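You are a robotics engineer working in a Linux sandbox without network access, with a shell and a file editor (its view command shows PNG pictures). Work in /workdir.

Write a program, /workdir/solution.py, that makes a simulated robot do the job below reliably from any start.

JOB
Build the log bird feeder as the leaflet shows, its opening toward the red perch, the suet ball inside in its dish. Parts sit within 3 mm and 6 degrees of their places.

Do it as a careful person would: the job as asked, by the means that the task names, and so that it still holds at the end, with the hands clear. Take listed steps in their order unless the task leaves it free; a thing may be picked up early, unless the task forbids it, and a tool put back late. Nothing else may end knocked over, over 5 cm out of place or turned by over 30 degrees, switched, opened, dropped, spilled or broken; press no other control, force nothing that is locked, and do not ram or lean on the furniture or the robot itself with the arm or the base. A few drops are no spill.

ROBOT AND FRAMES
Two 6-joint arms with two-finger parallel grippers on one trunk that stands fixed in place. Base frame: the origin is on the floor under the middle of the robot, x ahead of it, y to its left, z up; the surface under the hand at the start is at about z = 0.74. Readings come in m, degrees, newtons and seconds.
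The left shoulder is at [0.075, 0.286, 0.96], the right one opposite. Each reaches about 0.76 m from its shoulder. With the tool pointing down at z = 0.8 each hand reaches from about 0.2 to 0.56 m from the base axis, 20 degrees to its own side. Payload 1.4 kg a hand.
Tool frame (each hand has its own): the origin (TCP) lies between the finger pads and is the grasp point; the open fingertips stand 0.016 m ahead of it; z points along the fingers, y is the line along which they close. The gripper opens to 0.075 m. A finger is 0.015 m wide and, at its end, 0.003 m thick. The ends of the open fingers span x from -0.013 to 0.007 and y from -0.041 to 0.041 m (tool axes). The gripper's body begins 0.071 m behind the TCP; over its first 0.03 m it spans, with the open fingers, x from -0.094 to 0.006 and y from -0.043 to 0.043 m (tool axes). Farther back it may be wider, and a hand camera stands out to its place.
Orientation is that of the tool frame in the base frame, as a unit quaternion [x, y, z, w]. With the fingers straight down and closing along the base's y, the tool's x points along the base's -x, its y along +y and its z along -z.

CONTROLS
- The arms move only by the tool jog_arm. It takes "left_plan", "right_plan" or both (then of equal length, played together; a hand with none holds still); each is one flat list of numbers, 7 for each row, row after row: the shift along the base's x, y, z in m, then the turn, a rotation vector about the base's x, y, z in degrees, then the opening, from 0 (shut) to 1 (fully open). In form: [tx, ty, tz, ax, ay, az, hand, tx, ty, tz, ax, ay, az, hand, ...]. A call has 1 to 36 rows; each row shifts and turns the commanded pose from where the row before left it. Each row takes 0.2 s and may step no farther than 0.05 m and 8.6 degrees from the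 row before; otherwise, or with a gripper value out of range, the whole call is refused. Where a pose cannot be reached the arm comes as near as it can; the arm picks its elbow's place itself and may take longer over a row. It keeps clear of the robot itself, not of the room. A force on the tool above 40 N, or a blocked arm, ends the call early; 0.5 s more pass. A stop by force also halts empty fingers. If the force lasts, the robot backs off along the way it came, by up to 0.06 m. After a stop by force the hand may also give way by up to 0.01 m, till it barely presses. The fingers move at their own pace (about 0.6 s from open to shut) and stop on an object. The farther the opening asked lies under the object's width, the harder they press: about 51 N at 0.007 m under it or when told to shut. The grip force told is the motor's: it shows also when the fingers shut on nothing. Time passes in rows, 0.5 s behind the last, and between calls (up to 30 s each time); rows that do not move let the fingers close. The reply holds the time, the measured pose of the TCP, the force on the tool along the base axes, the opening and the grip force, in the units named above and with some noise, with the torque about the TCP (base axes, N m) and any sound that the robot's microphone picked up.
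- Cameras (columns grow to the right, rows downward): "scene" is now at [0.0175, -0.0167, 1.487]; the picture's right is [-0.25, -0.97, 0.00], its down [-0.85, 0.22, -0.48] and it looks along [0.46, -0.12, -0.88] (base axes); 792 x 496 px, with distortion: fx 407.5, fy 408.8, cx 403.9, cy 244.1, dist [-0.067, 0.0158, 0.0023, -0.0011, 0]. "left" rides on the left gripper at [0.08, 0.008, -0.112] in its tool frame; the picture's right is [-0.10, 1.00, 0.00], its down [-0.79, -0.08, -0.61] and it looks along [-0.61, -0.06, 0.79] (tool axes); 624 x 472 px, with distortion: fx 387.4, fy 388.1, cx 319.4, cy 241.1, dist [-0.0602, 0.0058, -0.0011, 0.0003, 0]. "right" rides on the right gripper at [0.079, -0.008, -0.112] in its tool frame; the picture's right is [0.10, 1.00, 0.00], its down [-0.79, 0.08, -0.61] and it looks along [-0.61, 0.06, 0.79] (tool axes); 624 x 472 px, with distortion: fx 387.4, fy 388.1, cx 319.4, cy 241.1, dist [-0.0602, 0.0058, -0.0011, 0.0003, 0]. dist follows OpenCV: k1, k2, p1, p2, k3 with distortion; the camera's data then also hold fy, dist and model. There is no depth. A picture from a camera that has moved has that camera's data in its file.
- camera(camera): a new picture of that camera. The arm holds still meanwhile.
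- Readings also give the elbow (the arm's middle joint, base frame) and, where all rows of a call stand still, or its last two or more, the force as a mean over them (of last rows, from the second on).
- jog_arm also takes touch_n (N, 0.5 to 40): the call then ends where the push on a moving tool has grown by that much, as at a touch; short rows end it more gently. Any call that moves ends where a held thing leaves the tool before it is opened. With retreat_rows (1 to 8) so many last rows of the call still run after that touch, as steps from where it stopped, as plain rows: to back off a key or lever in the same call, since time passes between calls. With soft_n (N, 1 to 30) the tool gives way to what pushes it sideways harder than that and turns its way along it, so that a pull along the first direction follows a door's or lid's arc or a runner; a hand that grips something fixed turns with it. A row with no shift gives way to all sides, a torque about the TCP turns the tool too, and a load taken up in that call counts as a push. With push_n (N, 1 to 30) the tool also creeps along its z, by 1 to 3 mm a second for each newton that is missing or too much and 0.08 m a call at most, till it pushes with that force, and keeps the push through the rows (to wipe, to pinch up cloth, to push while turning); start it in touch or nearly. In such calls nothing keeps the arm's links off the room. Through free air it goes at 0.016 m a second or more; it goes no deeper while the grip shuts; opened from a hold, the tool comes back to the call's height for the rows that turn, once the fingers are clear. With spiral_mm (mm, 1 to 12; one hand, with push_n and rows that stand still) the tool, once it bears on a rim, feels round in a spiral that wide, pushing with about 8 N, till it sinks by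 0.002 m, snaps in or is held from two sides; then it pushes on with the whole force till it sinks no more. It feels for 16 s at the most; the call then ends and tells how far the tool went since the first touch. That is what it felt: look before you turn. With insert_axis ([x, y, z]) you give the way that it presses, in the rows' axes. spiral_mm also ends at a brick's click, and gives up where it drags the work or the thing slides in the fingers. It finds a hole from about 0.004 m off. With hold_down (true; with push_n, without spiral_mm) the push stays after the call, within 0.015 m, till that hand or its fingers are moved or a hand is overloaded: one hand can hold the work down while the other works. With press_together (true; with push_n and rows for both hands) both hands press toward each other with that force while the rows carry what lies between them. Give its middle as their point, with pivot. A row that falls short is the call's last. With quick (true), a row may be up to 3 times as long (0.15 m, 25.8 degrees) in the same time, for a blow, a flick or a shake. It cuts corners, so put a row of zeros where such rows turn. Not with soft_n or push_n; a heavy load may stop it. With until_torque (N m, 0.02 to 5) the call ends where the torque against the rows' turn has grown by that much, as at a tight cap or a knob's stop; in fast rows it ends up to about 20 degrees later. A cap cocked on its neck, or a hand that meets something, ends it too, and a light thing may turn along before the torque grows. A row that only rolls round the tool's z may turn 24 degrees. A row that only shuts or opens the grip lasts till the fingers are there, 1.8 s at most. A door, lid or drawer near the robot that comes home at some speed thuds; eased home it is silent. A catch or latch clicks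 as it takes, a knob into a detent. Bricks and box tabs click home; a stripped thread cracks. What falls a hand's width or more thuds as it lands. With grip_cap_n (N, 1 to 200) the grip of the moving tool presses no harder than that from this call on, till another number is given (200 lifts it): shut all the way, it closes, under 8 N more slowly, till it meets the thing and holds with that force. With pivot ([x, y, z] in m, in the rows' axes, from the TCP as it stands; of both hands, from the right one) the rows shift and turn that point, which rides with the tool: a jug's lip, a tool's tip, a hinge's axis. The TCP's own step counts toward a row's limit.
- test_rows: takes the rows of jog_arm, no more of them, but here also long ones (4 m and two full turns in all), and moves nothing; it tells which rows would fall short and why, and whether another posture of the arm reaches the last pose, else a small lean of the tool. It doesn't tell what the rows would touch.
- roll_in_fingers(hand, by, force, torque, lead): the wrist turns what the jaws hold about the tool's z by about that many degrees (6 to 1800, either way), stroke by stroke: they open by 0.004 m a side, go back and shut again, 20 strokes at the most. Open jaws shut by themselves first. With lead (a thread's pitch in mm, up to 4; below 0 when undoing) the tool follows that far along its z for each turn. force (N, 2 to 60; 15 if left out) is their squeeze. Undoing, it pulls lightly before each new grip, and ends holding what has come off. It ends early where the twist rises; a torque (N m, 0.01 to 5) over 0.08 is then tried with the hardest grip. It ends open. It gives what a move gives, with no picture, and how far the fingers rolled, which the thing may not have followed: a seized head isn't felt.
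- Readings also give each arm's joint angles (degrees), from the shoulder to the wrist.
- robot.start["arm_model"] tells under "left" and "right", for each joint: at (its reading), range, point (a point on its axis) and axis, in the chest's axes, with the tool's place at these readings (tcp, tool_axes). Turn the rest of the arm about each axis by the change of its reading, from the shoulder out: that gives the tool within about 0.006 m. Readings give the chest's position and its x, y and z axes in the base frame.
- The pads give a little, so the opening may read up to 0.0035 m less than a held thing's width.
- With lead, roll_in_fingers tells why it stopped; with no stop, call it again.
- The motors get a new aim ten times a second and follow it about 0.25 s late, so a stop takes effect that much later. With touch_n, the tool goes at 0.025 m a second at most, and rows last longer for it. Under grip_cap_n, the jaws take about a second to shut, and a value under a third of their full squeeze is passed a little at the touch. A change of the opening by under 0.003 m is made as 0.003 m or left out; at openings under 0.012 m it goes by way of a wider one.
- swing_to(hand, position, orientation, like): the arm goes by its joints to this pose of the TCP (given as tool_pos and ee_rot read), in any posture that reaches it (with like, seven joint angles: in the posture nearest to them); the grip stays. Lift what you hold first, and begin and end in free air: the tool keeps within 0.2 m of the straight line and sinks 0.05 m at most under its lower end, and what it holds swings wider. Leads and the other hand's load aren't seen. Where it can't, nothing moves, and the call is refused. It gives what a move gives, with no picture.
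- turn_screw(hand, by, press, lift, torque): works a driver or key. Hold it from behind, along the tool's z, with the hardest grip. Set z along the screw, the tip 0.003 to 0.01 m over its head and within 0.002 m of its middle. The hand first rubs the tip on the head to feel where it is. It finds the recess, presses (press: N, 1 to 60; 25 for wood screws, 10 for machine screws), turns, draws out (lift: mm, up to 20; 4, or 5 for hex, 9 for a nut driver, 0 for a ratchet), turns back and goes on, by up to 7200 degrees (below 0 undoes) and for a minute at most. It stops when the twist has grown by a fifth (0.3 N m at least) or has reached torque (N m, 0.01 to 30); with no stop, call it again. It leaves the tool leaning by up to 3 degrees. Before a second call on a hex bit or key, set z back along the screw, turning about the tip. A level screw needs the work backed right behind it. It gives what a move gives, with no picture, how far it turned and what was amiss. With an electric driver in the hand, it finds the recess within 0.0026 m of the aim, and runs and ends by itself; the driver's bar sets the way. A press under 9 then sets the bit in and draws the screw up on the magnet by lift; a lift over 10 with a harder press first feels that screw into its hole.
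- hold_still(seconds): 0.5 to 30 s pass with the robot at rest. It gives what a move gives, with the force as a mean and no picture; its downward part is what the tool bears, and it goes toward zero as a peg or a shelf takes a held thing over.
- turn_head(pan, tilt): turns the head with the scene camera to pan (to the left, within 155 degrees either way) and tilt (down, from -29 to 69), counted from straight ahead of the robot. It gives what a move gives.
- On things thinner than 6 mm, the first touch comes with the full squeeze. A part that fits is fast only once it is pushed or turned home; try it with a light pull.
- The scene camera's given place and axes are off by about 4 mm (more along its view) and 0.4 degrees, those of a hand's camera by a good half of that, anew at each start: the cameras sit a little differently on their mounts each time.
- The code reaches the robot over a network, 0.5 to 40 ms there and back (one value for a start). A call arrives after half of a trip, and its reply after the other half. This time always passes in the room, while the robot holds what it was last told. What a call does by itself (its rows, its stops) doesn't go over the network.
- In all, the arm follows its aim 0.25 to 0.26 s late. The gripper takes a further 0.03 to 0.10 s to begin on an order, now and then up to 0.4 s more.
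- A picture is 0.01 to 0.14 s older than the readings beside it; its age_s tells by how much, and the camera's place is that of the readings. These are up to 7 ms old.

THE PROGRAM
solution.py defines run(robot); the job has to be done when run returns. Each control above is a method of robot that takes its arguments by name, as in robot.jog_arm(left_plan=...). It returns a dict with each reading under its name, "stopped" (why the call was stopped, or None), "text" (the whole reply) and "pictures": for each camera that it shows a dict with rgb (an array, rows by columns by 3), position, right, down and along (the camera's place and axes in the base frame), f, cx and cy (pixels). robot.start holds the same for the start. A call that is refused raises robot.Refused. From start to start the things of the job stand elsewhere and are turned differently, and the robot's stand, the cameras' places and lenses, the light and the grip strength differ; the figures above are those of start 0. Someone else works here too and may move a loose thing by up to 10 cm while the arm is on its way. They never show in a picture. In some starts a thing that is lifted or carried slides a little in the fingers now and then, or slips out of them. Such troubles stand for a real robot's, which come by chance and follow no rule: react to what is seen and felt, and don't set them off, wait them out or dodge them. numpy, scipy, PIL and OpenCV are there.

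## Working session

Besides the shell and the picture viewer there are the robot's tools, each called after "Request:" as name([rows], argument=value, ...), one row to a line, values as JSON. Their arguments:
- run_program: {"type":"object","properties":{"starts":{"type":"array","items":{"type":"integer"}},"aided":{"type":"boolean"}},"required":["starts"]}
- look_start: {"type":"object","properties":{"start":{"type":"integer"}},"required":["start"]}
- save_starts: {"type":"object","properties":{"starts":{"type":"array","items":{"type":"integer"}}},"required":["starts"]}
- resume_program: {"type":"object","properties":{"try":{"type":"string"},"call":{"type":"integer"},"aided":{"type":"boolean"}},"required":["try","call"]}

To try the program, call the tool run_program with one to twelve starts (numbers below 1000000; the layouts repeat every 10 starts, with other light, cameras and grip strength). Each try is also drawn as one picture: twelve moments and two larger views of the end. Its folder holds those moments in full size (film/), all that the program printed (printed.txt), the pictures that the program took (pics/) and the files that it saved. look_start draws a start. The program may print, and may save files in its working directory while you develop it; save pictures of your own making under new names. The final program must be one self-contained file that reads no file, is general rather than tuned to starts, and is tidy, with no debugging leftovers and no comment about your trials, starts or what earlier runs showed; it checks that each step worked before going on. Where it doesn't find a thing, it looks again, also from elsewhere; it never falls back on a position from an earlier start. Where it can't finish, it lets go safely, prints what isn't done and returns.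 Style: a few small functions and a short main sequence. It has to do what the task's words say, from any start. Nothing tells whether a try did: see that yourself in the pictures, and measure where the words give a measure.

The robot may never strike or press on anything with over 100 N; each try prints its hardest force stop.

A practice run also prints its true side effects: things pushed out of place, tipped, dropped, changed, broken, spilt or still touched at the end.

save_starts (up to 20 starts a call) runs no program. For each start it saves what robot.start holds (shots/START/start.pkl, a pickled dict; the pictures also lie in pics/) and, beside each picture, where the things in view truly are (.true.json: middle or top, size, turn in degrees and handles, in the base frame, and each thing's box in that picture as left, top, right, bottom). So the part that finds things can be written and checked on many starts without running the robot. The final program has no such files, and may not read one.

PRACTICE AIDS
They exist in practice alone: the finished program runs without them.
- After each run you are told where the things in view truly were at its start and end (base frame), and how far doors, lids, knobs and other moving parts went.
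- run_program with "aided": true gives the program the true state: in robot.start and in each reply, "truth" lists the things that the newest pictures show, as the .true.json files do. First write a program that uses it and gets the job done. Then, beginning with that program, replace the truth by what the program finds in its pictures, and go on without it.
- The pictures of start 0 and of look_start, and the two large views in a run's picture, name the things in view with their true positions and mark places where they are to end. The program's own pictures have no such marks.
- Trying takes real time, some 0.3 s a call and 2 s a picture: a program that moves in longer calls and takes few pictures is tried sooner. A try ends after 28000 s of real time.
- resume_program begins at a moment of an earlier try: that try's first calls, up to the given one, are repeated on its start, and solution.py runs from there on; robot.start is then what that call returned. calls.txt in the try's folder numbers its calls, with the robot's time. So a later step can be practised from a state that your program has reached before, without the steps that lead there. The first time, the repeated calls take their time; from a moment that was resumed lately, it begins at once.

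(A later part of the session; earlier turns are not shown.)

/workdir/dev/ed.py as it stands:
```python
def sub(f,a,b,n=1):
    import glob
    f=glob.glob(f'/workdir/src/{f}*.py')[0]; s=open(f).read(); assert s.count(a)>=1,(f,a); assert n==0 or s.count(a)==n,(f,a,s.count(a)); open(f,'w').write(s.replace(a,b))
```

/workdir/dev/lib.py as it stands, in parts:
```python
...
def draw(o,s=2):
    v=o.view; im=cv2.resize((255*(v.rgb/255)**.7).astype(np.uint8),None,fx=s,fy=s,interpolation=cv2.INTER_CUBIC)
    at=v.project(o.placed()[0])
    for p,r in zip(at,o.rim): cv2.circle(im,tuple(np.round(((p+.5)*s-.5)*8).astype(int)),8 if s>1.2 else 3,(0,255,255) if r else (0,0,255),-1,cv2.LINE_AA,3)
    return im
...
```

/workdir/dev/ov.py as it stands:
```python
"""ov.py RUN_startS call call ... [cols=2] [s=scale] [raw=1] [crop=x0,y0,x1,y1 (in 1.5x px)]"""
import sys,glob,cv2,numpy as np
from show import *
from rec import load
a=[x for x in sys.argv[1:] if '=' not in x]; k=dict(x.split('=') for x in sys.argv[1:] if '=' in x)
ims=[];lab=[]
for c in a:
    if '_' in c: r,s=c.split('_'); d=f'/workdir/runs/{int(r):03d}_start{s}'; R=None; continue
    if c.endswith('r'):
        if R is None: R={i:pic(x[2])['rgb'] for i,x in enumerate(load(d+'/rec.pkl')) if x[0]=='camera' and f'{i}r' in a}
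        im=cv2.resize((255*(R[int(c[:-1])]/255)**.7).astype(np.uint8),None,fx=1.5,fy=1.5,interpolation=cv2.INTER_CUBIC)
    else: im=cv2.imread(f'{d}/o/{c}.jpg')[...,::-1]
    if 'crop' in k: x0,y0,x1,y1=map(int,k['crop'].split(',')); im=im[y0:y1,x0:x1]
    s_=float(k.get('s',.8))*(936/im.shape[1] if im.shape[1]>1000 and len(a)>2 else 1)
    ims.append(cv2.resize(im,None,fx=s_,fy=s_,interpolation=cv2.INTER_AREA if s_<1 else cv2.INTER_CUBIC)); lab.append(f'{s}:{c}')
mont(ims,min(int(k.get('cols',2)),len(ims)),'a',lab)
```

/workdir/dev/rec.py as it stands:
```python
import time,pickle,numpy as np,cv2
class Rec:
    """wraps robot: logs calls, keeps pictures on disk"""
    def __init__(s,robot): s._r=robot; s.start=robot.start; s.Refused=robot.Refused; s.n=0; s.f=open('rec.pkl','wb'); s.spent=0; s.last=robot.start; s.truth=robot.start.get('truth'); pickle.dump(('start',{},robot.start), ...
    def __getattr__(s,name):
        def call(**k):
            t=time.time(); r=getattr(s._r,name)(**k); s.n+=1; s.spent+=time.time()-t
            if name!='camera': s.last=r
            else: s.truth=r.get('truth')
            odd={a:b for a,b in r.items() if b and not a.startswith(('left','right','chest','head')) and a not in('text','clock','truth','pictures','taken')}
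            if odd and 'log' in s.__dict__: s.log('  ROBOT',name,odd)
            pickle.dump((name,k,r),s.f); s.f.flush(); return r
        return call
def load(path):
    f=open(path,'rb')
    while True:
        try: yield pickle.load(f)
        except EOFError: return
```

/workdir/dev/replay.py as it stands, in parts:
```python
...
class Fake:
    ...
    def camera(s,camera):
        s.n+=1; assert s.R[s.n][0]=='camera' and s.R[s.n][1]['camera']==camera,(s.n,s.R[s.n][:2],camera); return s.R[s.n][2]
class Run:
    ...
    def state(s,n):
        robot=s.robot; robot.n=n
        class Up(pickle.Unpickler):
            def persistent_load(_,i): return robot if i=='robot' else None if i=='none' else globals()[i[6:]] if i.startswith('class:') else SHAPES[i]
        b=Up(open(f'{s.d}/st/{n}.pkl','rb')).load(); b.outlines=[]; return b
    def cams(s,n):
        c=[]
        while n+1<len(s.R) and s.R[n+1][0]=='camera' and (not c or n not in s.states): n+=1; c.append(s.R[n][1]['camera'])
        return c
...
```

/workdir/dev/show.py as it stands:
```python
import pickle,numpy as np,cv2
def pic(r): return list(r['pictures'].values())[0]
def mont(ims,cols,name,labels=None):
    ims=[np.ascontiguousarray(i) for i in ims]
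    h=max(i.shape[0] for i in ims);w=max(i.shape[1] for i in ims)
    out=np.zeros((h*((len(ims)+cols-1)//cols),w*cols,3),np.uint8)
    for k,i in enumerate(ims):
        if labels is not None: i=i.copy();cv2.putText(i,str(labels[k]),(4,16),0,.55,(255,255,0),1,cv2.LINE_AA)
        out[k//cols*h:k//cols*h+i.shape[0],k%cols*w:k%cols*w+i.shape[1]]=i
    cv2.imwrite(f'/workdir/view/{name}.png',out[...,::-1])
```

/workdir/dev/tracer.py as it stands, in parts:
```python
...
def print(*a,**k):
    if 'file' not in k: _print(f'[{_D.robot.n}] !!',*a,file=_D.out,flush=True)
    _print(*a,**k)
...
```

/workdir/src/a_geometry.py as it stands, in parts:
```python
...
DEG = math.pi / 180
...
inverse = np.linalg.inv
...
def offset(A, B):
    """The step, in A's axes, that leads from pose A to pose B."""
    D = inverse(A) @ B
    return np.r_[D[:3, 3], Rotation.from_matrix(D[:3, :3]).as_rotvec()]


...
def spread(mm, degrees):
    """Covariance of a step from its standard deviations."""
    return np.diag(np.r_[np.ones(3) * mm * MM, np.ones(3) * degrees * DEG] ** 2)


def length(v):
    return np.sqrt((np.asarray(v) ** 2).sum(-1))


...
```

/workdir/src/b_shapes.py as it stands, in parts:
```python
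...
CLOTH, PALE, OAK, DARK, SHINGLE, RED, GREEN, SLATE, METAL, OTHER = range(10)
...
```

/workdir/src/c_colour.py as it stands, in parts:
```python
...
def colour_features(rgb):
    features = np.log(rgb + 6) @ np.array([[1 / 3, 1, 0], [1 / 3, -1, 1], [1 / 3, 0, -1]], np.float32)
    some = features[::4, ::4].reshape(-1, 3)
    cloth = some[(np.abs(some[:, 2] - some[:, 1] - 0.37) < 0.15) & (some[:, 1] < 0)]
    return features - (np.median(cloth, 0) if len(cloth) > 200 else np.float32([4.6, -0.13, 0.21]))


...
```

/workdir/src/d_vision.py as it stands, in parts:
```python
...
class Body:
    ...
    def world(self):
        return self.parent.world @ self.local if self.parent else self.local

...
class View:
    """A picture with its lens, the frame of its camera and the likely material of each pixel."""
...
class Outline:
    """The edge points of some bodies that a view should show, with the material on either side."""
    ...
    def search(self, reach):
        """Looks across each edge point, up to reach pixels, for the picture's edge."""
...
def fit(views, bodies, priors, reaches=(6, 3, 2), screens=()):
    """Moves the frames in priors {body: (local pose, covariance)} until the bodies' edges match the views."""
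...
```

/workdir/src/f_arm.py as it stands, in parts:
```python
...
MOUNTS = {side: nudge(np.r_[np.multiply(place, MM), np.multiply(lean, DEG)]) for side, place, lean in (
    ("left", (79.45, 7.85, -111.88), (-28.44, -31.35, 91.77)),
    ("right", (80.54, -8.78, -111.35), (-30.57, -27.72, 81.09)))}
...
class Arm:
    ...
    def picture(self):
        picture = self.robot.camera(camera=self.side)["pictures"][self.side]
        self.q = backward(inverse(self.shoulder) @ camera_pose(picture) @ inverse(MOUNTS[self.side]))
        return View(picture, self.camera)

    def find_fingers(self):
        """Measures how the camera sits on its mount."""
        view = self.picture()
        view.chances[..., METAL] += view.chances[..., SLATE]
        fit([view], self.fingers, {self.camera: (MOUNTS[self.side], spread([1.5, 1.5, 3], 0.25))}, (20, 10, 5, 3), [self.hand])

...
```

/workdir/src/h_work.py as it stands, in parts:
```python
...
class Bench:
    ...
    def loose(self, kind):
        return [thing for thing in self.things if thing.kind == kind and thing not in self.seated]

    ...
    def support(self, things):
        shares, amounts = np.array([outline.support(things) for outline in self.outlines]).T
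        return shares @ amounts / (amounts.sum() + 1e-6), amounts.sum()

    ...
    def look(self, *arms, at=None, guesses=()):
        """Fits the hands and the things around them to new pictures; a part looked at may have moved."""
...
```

```bash
cd /workdir/dev; export OMP_NUM_THREADS=1; cat > rd.py <<'EOF'
"""rd.py RUN_S side from to: readings"""
import sys,numpy as np; from rec import load
r,s=sys.argv[1].split('_'); h=sys.argv[2]; a,b=map(int,sys.argv[3:5])
for n,x in enumerate(load(f'/workdir/runs/{int(r):03d}_start{s}/rec.pkl')):
    if n>b: break
    if a<=n and x[0]=='jog_arm' and h+'_plan' in x[1]:
        p=np.array(x[1][h+'_plan']).reshape(-1,7); R=x[2]
        print(n,len(p),'rows',(p[:,:3].sum(0)*1e3).round(1),f'g{p[-1,6]*75:.0f} t{R["clock"]:.0f}',R[h+'_tool_pos'],'F',R[h+'_wrist_force'],'M',R[h+'_moment'],'o',R[h+'_opening'],R[h+'_finger_force'],R['stopped'] and R['stopped'][:70],R.get('sound') or '')
EOF
python rd.py 17_10 left 479 487; python rd.py 17_9 right 521 527; python ov.py 17_10 484 17_9 522 524 17_449 547 cols=2 s=0.85
```

```text
479 34 rows [ 229.5 -378.5 -182.6] g29 t861 [0.3349, 0.1817, 0.8051] F [-0.8, 0.0, 2.2] M [0.01, 0.05, 0.06] o 0.0286 0.1 None 
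481 6 rows [ 5.4 -5.1 -2.9] g29 t863 [0.3405, 0.1767, 0.8015] F [-0.4, 0.3, 3.0] M [-0.04, 0.04, 0.03] o 0.0286 0.1 None 
483 10 rows [ -1.1  -0.7 -44.2] g29 t866 [0.3386, 0.1776, 0.7613] F [-3.3, -1.0, 16.7] M [0.1, -0.16, 0.0] o 0.0283 0.0 None 
485 1 rows [0. 0. 0.] g0 t867 [0.342, 0.178, 0.7621] F [-0.8, -0.8, 5.4] M [-0.05, -0.11, 0.03] o 0.0112 51.0 stopped in row 1 (left hand): the force on the tool passed its limit a 
486 7 rows [ 1.4  3.7 42.6] g0 t869 [0.343, 0.1794, 0.8014] F [-0.3, -0.4, -3.0] M [-0.03, -0.03, 0.06] o 0.0112 51.2 None 
487 23 rows [-237.1  380.6  178.3] g0 t874 [0.1071, 0.5637, 0.9807] F [0.1, 1.1, -3.2] M [0.04, -0.09, -0.03] o 0.0112 50.7 None 
521 25 rows [ 546.9  -99.8 -156.4] g54 t952 [0.651, -0.6611, 0.8311] F [-6.8, 5.2, 1.7] M [0.06, 0.1, -0.05] o 0.0542 0.1 None 
523 10 rows [  0.4  -1.1 -48.3] g54 t955 [0.651, -0.662, 0.7818] F [-7.8, 5.6, 2.6] M [0.02, 0.06, -0.03] o 0.0542 0.2 None 
525 1 rows [0. 0. 0.] g0 t956 [0.6521, -0.6623, 0.7838] F [-7.2, 6.3, 2.0] M [0.08, -0.01, 0.0] o 0.0 42.5 None 
526 1 rows [0. 0. 0.] g32 t957 [0.6528, -0.6626, 0.7847] F [-7.6, 6.4, 2.4] M [0.01, 0.04, 0.01] o 0.032 0.1 None 
527 13 rows [-33.3   0.2  28.3] g32 t960 [0.6175, -0.6602, 0.8032] F [6.1, -4.6, -3.0] M [0.05, 0.07, -0.04] o 0.032 0.0 None 
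```

View /workdir/view/a.png

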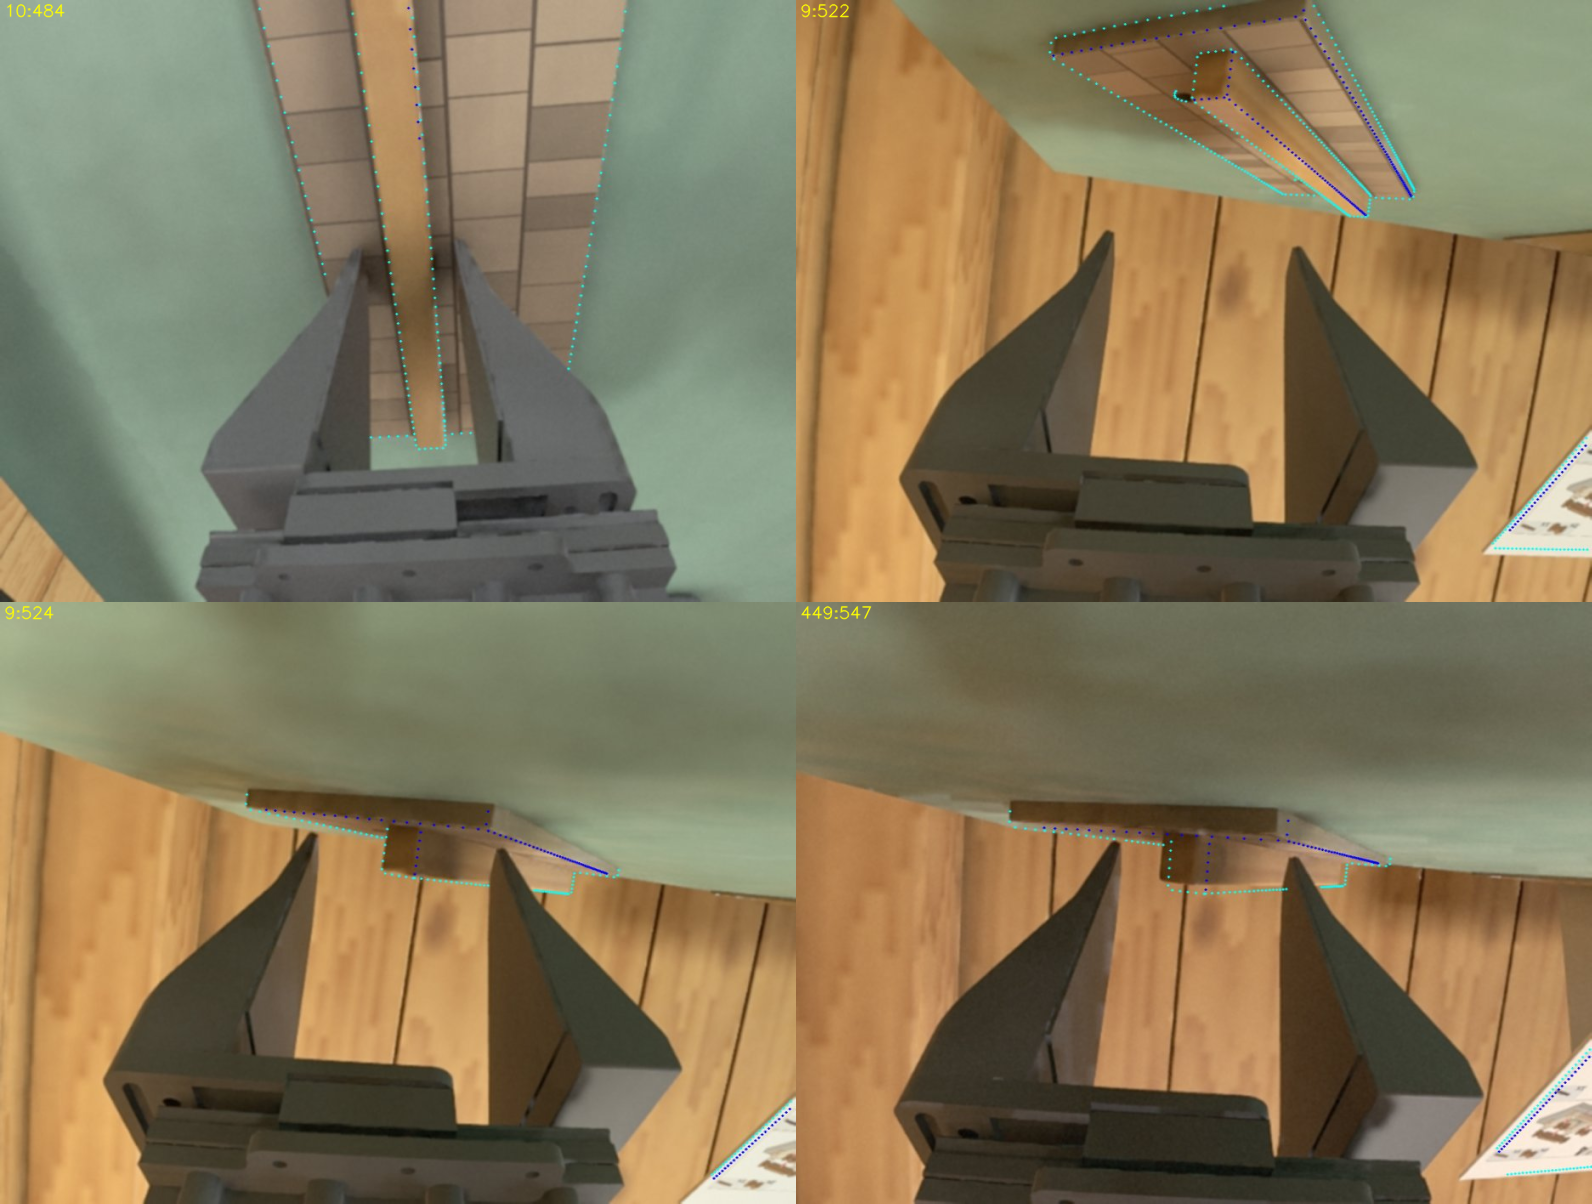

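```bash
cd /workdir/dev; export OMP_NUM_THREADS=1; cat > t.py <<'EOF'
from replay import *
r=Run('17_10'); ims=[]
for n in (481,483):
    b=r.state(n); a=b.arms[0]; print([offset(MOUNTS[x.side],x.camera.local)*U for x in b.arms])
    b.look(a); p=min(b.loose('roof'),key=lambda t:length((t.world-a.hand.world)[:3,3])); print(a.hand.world[:3,3],p.world[:3,3],(inverse(p.world)@a.hand.world)[:3],a.errors[1]/DEG)
    ims.append(draw(Outline(b.outlines[0].view,[p]+a.fingers),3)[200:1100,500:1400])
mont(ims,2,'a')
EOF
python t.py; for s in 6 8 9 10 115 226 338 449; do echo -n "$s: "; grep -B1 "  shut" ../runs/017_start$s/out.txt | grep look | grep -o "err([^)]*)\|F([^)]*)" | paste - - | tr -d 'erF()' | awk '$9>6||$3<-3||$3>3{printf "z%s F%s; ",$3,$9}'; echo; done
```

```text
[array([ 0.66, -1.93,  5.08,  0.05, -0.24, -0.59]), array([-0.2 ,  0.79, -1.16,  0.1 , -0.09,  0.23])]
[0.35 0.19 0.81] [0.36 0.2  0.74] [[-1.   -0.    0.05  0.  ]
 [-0.    1.    0.   -0.01]
 [-0.05  0.   -1.    0.07]] [-0.55  0.24 -0.67  2.15  2.32 -0.76]
[array([ 0.66, -1.93,  5.08,  0.05, -0.24, -0.59]), array([-0.2 ,  0.79, -1.16,  0.1 , -0.09,  0.23])]
[0.35 0.19 0.77] [0.36 0.2  0.74] [[-1.    0.    0.05  0.  ]
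 [ 0.    1.   -0.01 -0.01]
 [-0.05 -0.01 -1.    0.03]] [-0.55  0.23 -0.68  2.13  2.33 -0.76]
6: z4.1 F2; z3.3 F6; 
8: z-4.1 F2; 
9: z-2.1 F8; z-2.2 F8; 
10: 
115: 
226: z-7.5 F21; z-2.8 F10; 
338: z-5.5 F2; z-3.9 F2; 
449: z-5.6 F2; z-3.2 F2; z3.3 F2; z-2.2 F10; 
```

View /workdir/view/a.png

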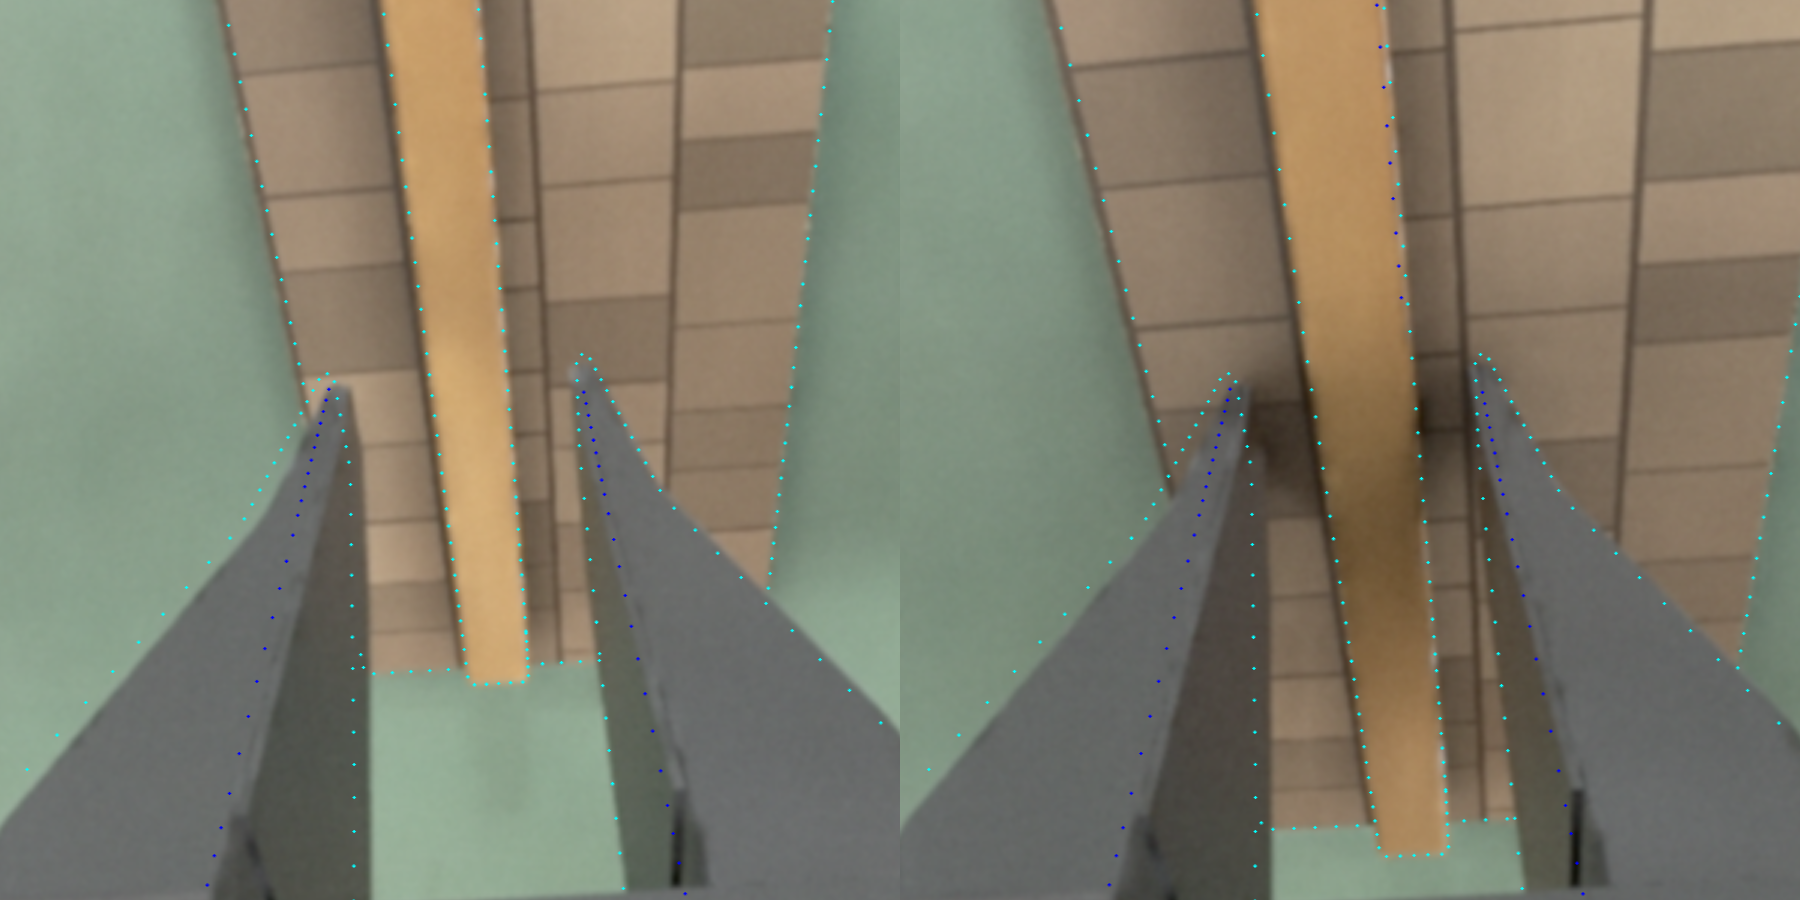

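```bash
cd /workdir/dev; export OMP_NUM_THREADS=1; cat > t.py <<'EOF'
from replay import *
for name in sys.argv[1:]:
    r=Run(name); D={0:[],1:[]}
    for n in r.states:
        c=r.cams(n)
        if len(c)==1 and c[0]!='scene':
            i=int(c[0]=='right')
            if len(D[i])>=14: continue
            b=r.state(n); a=b.arms[i]
            if a.held: continue
            first=offset(MOUNTS[a.side],a.camera.local)*U; a.camera.local=MOUNTS[a.side]; a.find_fingers(); D[i].append(np.r_[offset(MOUNTS[a.side],a.camera.local)*U,a.opening*1e3,first])
    for i in D:
        d=np.array(D[i]); print(name,i,'used',d[-1,7:10].round(1),'median',np.median(d[3:,:6],0).round(1),'z',' '.join(f'{x[2]:.1f}' for x in d))
EOF
python t.py 17_6 17_8 17_9 17_10 > /tmp/a & python t.py 17_115 17_226 17_338 17_449; wait; cat /tmp/a
```

```text
17_115 0 used [ 2.4 -1.2  2. ] median [ 2.7 -0.4  1.4  0.1  0.2  0.1] z 2.0 0.8 0.7 1.1 2.3 1.8 1.3 1.4
17_115 1 used [ 1.3 -2.   3.2] median [ 2.1 -1.2  1.8  0.3  0.1  0.1] z 1.7 1.6 1.7 1.5 1.6 1.3 1.3 2.1 2.1 2.2 2.4 1.8 1.8 3.4
17_226 0 used [-0.5 -2.2  2.4] median [ 0.   0.5 -3.6 -0.  -0.   0. ] z 2.4 -3.8 1.5 -3.6 -3.2 -2.7 -3.6 -3.5 -3.4 -3.8 -3.8 -3.7
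17_226 1 used [ 1.7 -0.3  2.5] median [ 0.5 -0.   0.  -0.   0.2  0. ] z 0.0 0.0 0.0 1.5 0.0 1.3 0.9 0.1 0.0 0.0 -0.1 -0.6 -3.9 -3.9
17_338 0 used [ 0.7 -1.4  1.3] median [ 0.2 -0.9  1.   0.   0.  -0. ] z 1.3 0.1 0.1 0.4 0.9 1.0 1.0 1.2 1.2 1.3 1.2 1.2 0.4 0.5
17_338 1 used [ 2.7  0.4 -3.2] median [ 2.7  0.1 -3.   0.1  0.2 -0.1] z -3.2 -2.5 -3.0 -3.2 -3.1 -3.0 -3.1 -3.1 -3.0 -3.0 -2.9 -2.9 -3.1 -2.3
17_449 0 used [-1.5 -1.2  6.8] median [-0.5  1.9  0.6  0.   0.   0.1] z 6.8 0.2 5.4 0.6 0.4 0.3 0.6 0.6
17_449 1 used [ 1.  -1.3  2.4] median [ 0.8 -0.6  1.4  0.1  0.  -0.1] z 1.0 1.5 1.7 1.4 1.4 1.4 1.2 1.2 1.3 1.2 1.3 1.4 2.9 2.6
17_6 0 used [-0.2 -2.4 -3. ] median [-0.1 -1.9 -3.8  0.1 -0.   0.1] z -3.0 -4.3 -4.6 -4.5 -3.4 -3.5 -4.0 -4.1 -4.2 -4.2 -2.9 -3.0 -3.0
17_6 1 used [ 1.6 -0.4 -2.3] median [ 1.3  0.1 -3.8 -0.   0.1  0. ] z 0.0 -4.2 -4.1 0.0 -3.8 -4.3 -4.3 -4.4 0.0 -4.0 -0.6 -3.8 -3.4 0.0
17_8 0 used [ 0.6 -2.1  1.3] median [ 0.4 -1.6  1.6  0.1 -0.  -0.2] z 1.3 0.0 0.4 0.5 1.6 1.7 1.7 1.6 0.7 1.6
17_8 1 used [ 2.2  0.6 -2.8] median [ 2.2  0.4 -2.4  0.   0.1  0. ] z -2.7 -2.1 -2.1 -2.8 -2.6 -2.6 -2.5 -2.1 -2.1 -2.1 -2.2 -2.4 -2.4 -3.0
17_9 0 used [ 0.7 -2.7  1.5] median [ 1.   0.5 -3.5  0.  -0.   0. ] z 1.5 -4.6 0.9 -4.1 -3.1 -4.0 -3.5 -3.3 -3.8 -4.1 -2.4 -2.3
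17_9 1 used [ 0.5 -1.2  1.4] median [ 0.5  0.2 -0.2  0.   0.2  0.1] z -0.2 -0.9 1.4 0.0 0.4 -0.4 -4.7 -0.2 -0.7 -1.3 -3.0 4.6 3.7 4.0
17_10 0 used [ 0.7 -1.9  5.1] median [-0.   0.  -0.2  0.   0.  -0. ] z 5.1 0.0 1.5 -2.2 0.0 -0.2 0.0 0.0 -4.3 0.0 0.0 -1.5 -1.3 -3.9
17_10 1 used [-0.2  0.8 -1.2] median [-0.5  1.4 -2.5 -0.  -0.1 -0.2] z -2.9 -2.8 -2.2 -2.5 -2.4 -2.4 -2.7 -2.2 -1.7 -2.8 -2.8 -2.9 -3.0 -2.3
```

```bash
cd /workdir/dev; export OMP_NUM_THREADS=1; cat > t.py <<'EOF'
from replay import *
ims=[];lab=[]
for name,i in (('17_6',1),('17_10',0),('17_226',1),('17_9',1)):
    r=Run(name); k=0
    for n in r.states:
        c=r.cams(n)
        if c==[['left','right'][i]] and k<9:
            b=r.state(n); a=b.arms[i]
            if a.held: continue
            k+=1; a.camera.local=MOUNTS[a.side]; a.find_fingers(); r.robot.n=n; v=a.picture(); o=Outline(v,a.fingers,[a.hand]); o.search(2)
            print(name,n,(offset(MOUNTS[a.side],a.camera.local)*U).round(1),round(a.opening*1e3),np.round(o.support(a.fingers),2))
            if k in(2,6): ims.append(draw(o,1.3)[220:,60:750]); lab.append(f'{name}:{n}')
mont(ims[:6],2,'a',lab)
EOF
python t.py
```

```text
17_6 13 [ 0. -0.  0. -0. -0. -0.] 75 [  0.16 130.2 ]
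17_6 15 [ 2.1  0.3 -4.2  0.1 -0.   0. ] 75 [0. 0.]
17_6 17 [ 1.6  0.4 -4.1  0.2  0.1  0. ] 75 [0. 0.]
17_6 21 [ 0. -0.  0.  0.  0. -0.] 75 [  0.09 130.2 ]
17_6 23 [ 1.5 -0.2 -3.8 -0.   0.2 -0. ] 75 [  0.24 129.1 ]
17_6 36 [ 1.7  0.1 -4.3  0.   0.1  0.1] 67 [0. 0.]
17_6 38 [ 1.5  0.1 -4.3  0.   0.2  0.1] 67 [0. 0.]
17_6 40 [ 1.6  0.1 -4.4 -0.   0.1  0.1] 67 [0. 0.]
17_6 107 [-0.  0.  0. -0.  0. -0.] 55 [  0.11 119.82]
17_10 3 [ 0.7 -1.9  5.1  0.1 -0.2 -0.6] 75 [  0.05 129.  ]
17_10 5 [-0.  0.  0.  0. -0. -0.] 75 [  0.05 129.14]
17_10 7 [-1.  -3.2  1.5  0.1 -0.4 -0.5] 75 [  0.15 130.07]
17_10 9 [-1.1  1.2 -2.2  0.2  0.4  0.1] 75 [  0.1  128.32]
17_10 266 [-0.  0.  0. -0. -0. -0.] 37 [  0.17 112.35]
17_10 268 [ 0.  -0.7 -0.2 -0.   0.1 -0.1] 37 [  0.2  112.41]
17_10 376 [ 0.  0.  0. -0. -0. -0.] 32 [  0.16 111.89]
17_10 378 [-0.  0.  0. -0. -0.  0.] 32 [  0.17 111.89]
17_10 380 [-1.1 -0.3 -4.3  0.1  0.2  0.1] 32 [  0.21 110.85]
17_226 13 [-0. -0.  0. -0.  0. -0.] 75 [  0.03 130.21]
17_226 15 [ 0. -0.  0. -0.  0. -0.] 75 [  0.04 130.21]
17_226 17 [ 0. -0.  0. -0. -0.  0.] 75 [  0.04 130.21]
17_226 21 [ 1.1 -0.5  1.5 -0.1  0.6  0.9] 68 [  0.2  127.31]
17_226 23 [ 0. -0.  0. -0.  0.  0.] 68 [  0.04 126.79]
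17_226 36 [ 1.1 -0.6  1.3 -0.1  0.6  0.9] 75 [  0.3  129.71]
17_226 38 [ 1.4 -0.6  0.9 -0.1  0.5  1. ] 75 [  0.3  129.59]
17_226 46 [-0.2  0.2  0.1  0.2  0.5 -0. ] 70 [  0.24 126.89]
17_226 48 [-0. -0.  0. -0.  0.  0.] 70 [  0.05 126.91]
17_9 13 [ 0.   0.3 -0.2  0.3  0.1  0. ] 75 [  0.21 130.1 ]
17_9 15 [ 0.4  0.5 -0.9  0.1  0.  -0.1] 75 [  0.18 128.85]
17_9 17 [ 0.6 -1.3  1.4 -0.3  0.5  1. ] 75 [  0.18 129.84]
17_9 21 [ 0. -0.  0. -0. -0.  0.] 51 [  0.1  118.58]
17_9 23 [ 0.3 -0.   0.4  0.1  0.  -0. ] 51 [  0.11 118.71]
17_9 25 [ 0.5  0.5 -0.4  0.2 -0.  -0. ] 51 [  0.16 118.38]
17_9 66 [ 0.6  2.1 -4.7  0.   0.2  0. ] 56 [0. 0.]
17_9 68 [-0.   0.2 -0.2  0.1  0.2  0. ] 56 [  0.12 120.74]
17_9 70 [ 0.3  0.3 -0.7  0.   0.1  0.1] 56 [  0.2  120.58]
```

View /workdir/view/a.png

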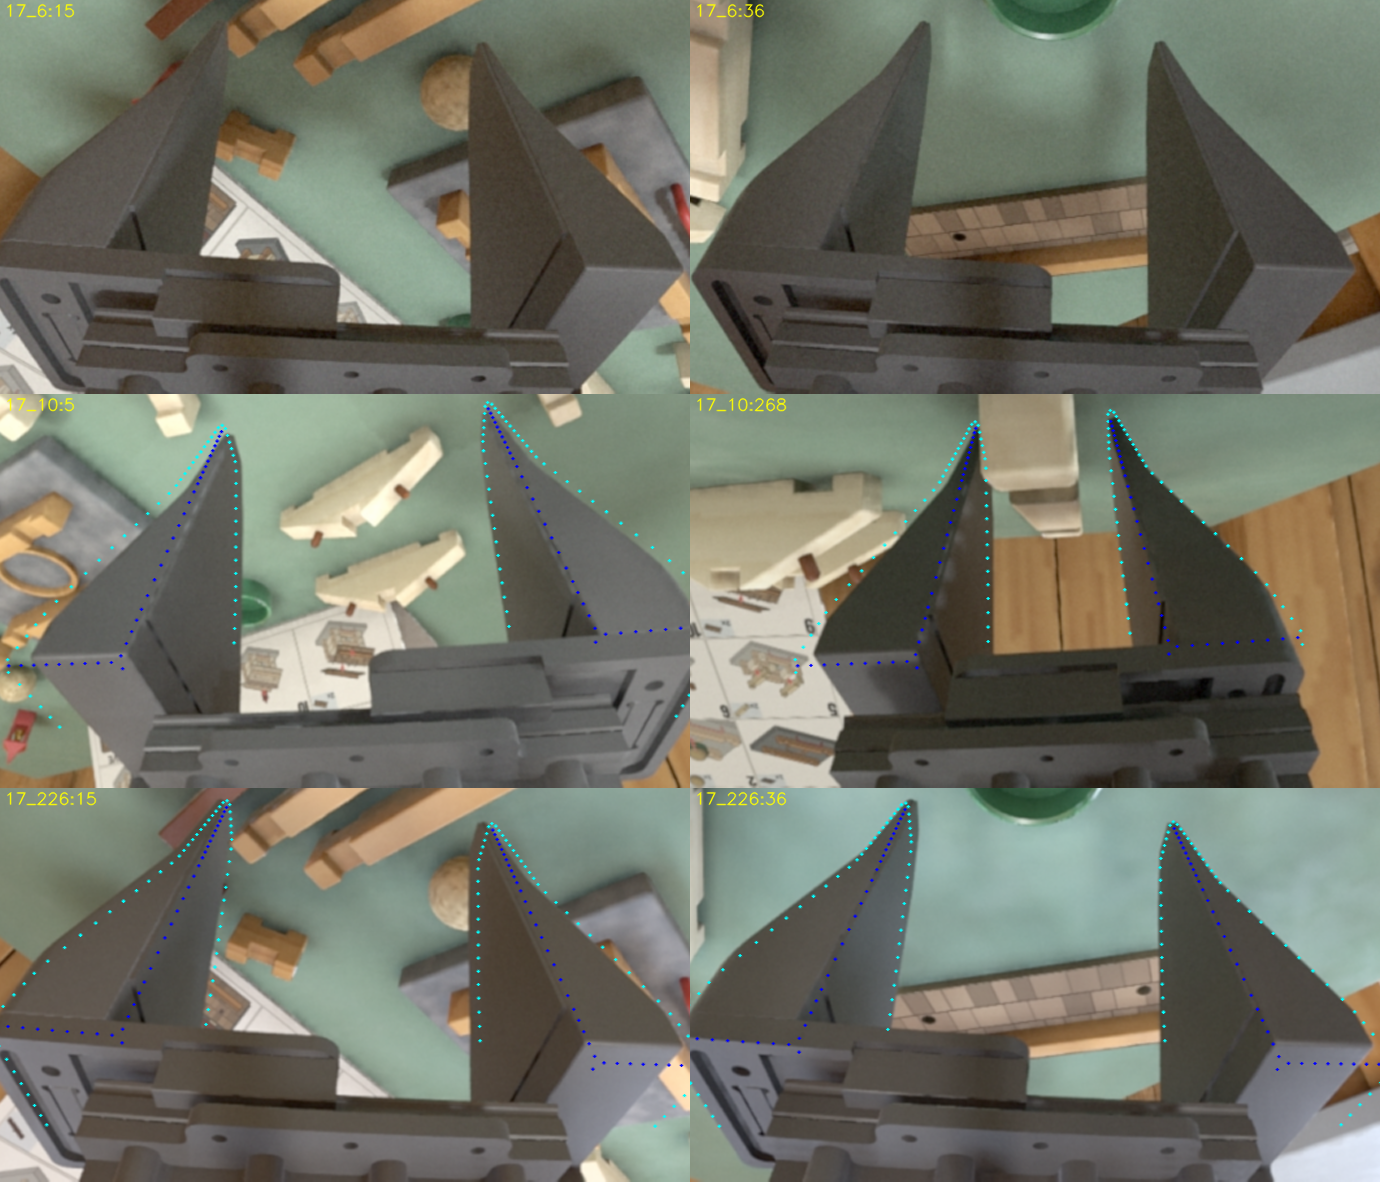

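```bash
cd /workdir/dev; export OMP_NUM_THREADS=1; python - <<'EOF'
from ed import sub
sub('b_','enter[enter >= leave] = np.inf','enter[(enter >= leave) | (enter == 0)] = np.inf')
EOF
cat > t.py <<'EOF'
from replay import *
ims=[];lab=[]
def cal(a,P):
    v=View(P[0]|{'rgb':np.mean([p['rgb'] for p in P],0)},a.camera); a.camera.local=MOUNTS[a.side]
    v.chances[...,METAL]=np.interp(colour_features(v.rgb)[...,0],(-.5,-.1),(1,0)); v.chances[...,CLOTH]=1-v.chances[...,METAL]
    o=fit([v],a.fingers,{a.camera:(MOUNTS[a.side],spread([2,2,3],.25))},(25,15,8,5,3),[a.hand])[0][0]
    return (offset(MOUNTS[a.side],a.camera.local)*U).round(1),o
for name in sys.argv[1:]:
    r=Run(name); b=r.state(r.states[1])
    for a in b.arms:
        P=[x[2]['pictures'][a.side] for x in r.R[:20] if x[0]=='camera' and x[1]['camera']==a.side][:4]
        e,o=cal(a,P[1:]); print(name,a.side[0],e,f'{o.support(a.fingers)[0]:.2f}','single z',[float(cal(a,[p])[0][2]) for p in P])
        if (name,a.side) in(('17_10','left'),('17_226','right'),('17_9','right'),('17_449','left')): ims.append(draw(o,1.4)[240:,20:830]); lab.append(name)
mont(ims,2,'a',lab)
EOF
python t.py 17_6 17_8 17_9 17_10 17_115 17_226 17_338 17_449 16_1 16_7
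```

```text
17_6 l [-0.1 -2.2 -4.2  0.  -0.  -0.2] 0.56 single z [-5.1, -3.7, -2.8, -4.2]
17_6 r [ 1.1 -3.   1.4 -0.2  0.7  1.2] 0.40 single z [-4.4, 1.3, -2.1, -2.6]
17_8 l [ 0.3 -1.  -0.1  0.2  0.1 -0.1] 0.63 single z [1.0, 0.1, 0.1, -0.1]
17_8 r [ 2.2  0.5 -2.7  0.1  0.1  0.1] 0.53 single z [-2.8, -2.7, -2.8, 2.4]
17_9 l [ 0.9  0.7 -4.5  0.1  0.1  0. ] 0.61 single z [-4.5, -3.4, -4.5, -4.5]
17_9 r [ 0.9  2.1 -4.8 -0.1  0.1  0.1] 0.57 single z [-4.9, -4.6, -4.9, -4.7]
17_10 l [-0.6 -0.1 -6.1  0.1 -0.1 -0.1] 0.59 single z [-5.2, -5.2, -6.2, -5.9]
17_10 r [-0.2  1.8 -2.7  0.2 -0.2 -0.1] 0.53 single z [-3.0, -3.0, -2.1, 2.1]
17_115 l [ 2.4 -0.1  1.1  0.3  0.4  0.1] 0.60 single z [0.6, 2.2, 1.2, 0.6]
17_115 r [ 2.1 -0.9  1.6  0.4  0.1  0. ] 0.55 single z [1.6, 1.6, 2.4, 1.4]
17_226 l [ 0.   0.6 -4.5 -0.1  0.   0. ] 0.62 single z [-3.7, -3.5, -2.9, -4.6]
17_226 r [ 1.8  2.6 -4.5  0.1  0.1  0. ] 0.56 single z [-4.7, -4.6, -2.4, -4.3]
17_338 l [ 0.  -0.6  0.2  0.2  0.1 -0.1] 0.59 single z [-0.0, 0.1, 0.2, -0.1]
17_338 r [ 2.7  0.5 -3.2  0.2  0.2  0. ] 0.56 single z [-3.2, -3.2, -3.2, 2.2]
17_449 l [-0.8  2.1  0.1  0.1  0.2  0. ] 0.61 single z [-0.1, 0.6, 0.9, 0.1]
17_449 r [ 1.1 -0.3  1.1  0.3 -0.1 -0. ] 0.58 single z [0.9, 1.1, 2.2, 2.7]
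16_1 l [ 2.   2.4 -1.6 -0.  -0.  -0.1] 0.61 single z [-1.5, -1.3, -1.3, -1.2]
16_1 r [2.5 0.9 5.3 0.2 0.2 0.3] 0.63 single z [5.3, 5.4, 7.9, 5.3]
16_7 l [ 1.  -1.2 -4.6  0.1  0.  -0.1] 0.60 single z [-3.8, -4.8, -4.6, -4.6]
16_7 r [ 2.4  2.   0.3 -0.1  0.2 -0. ] 0.59 single z [0.1, 0.2, 2.6, 1.8]
```

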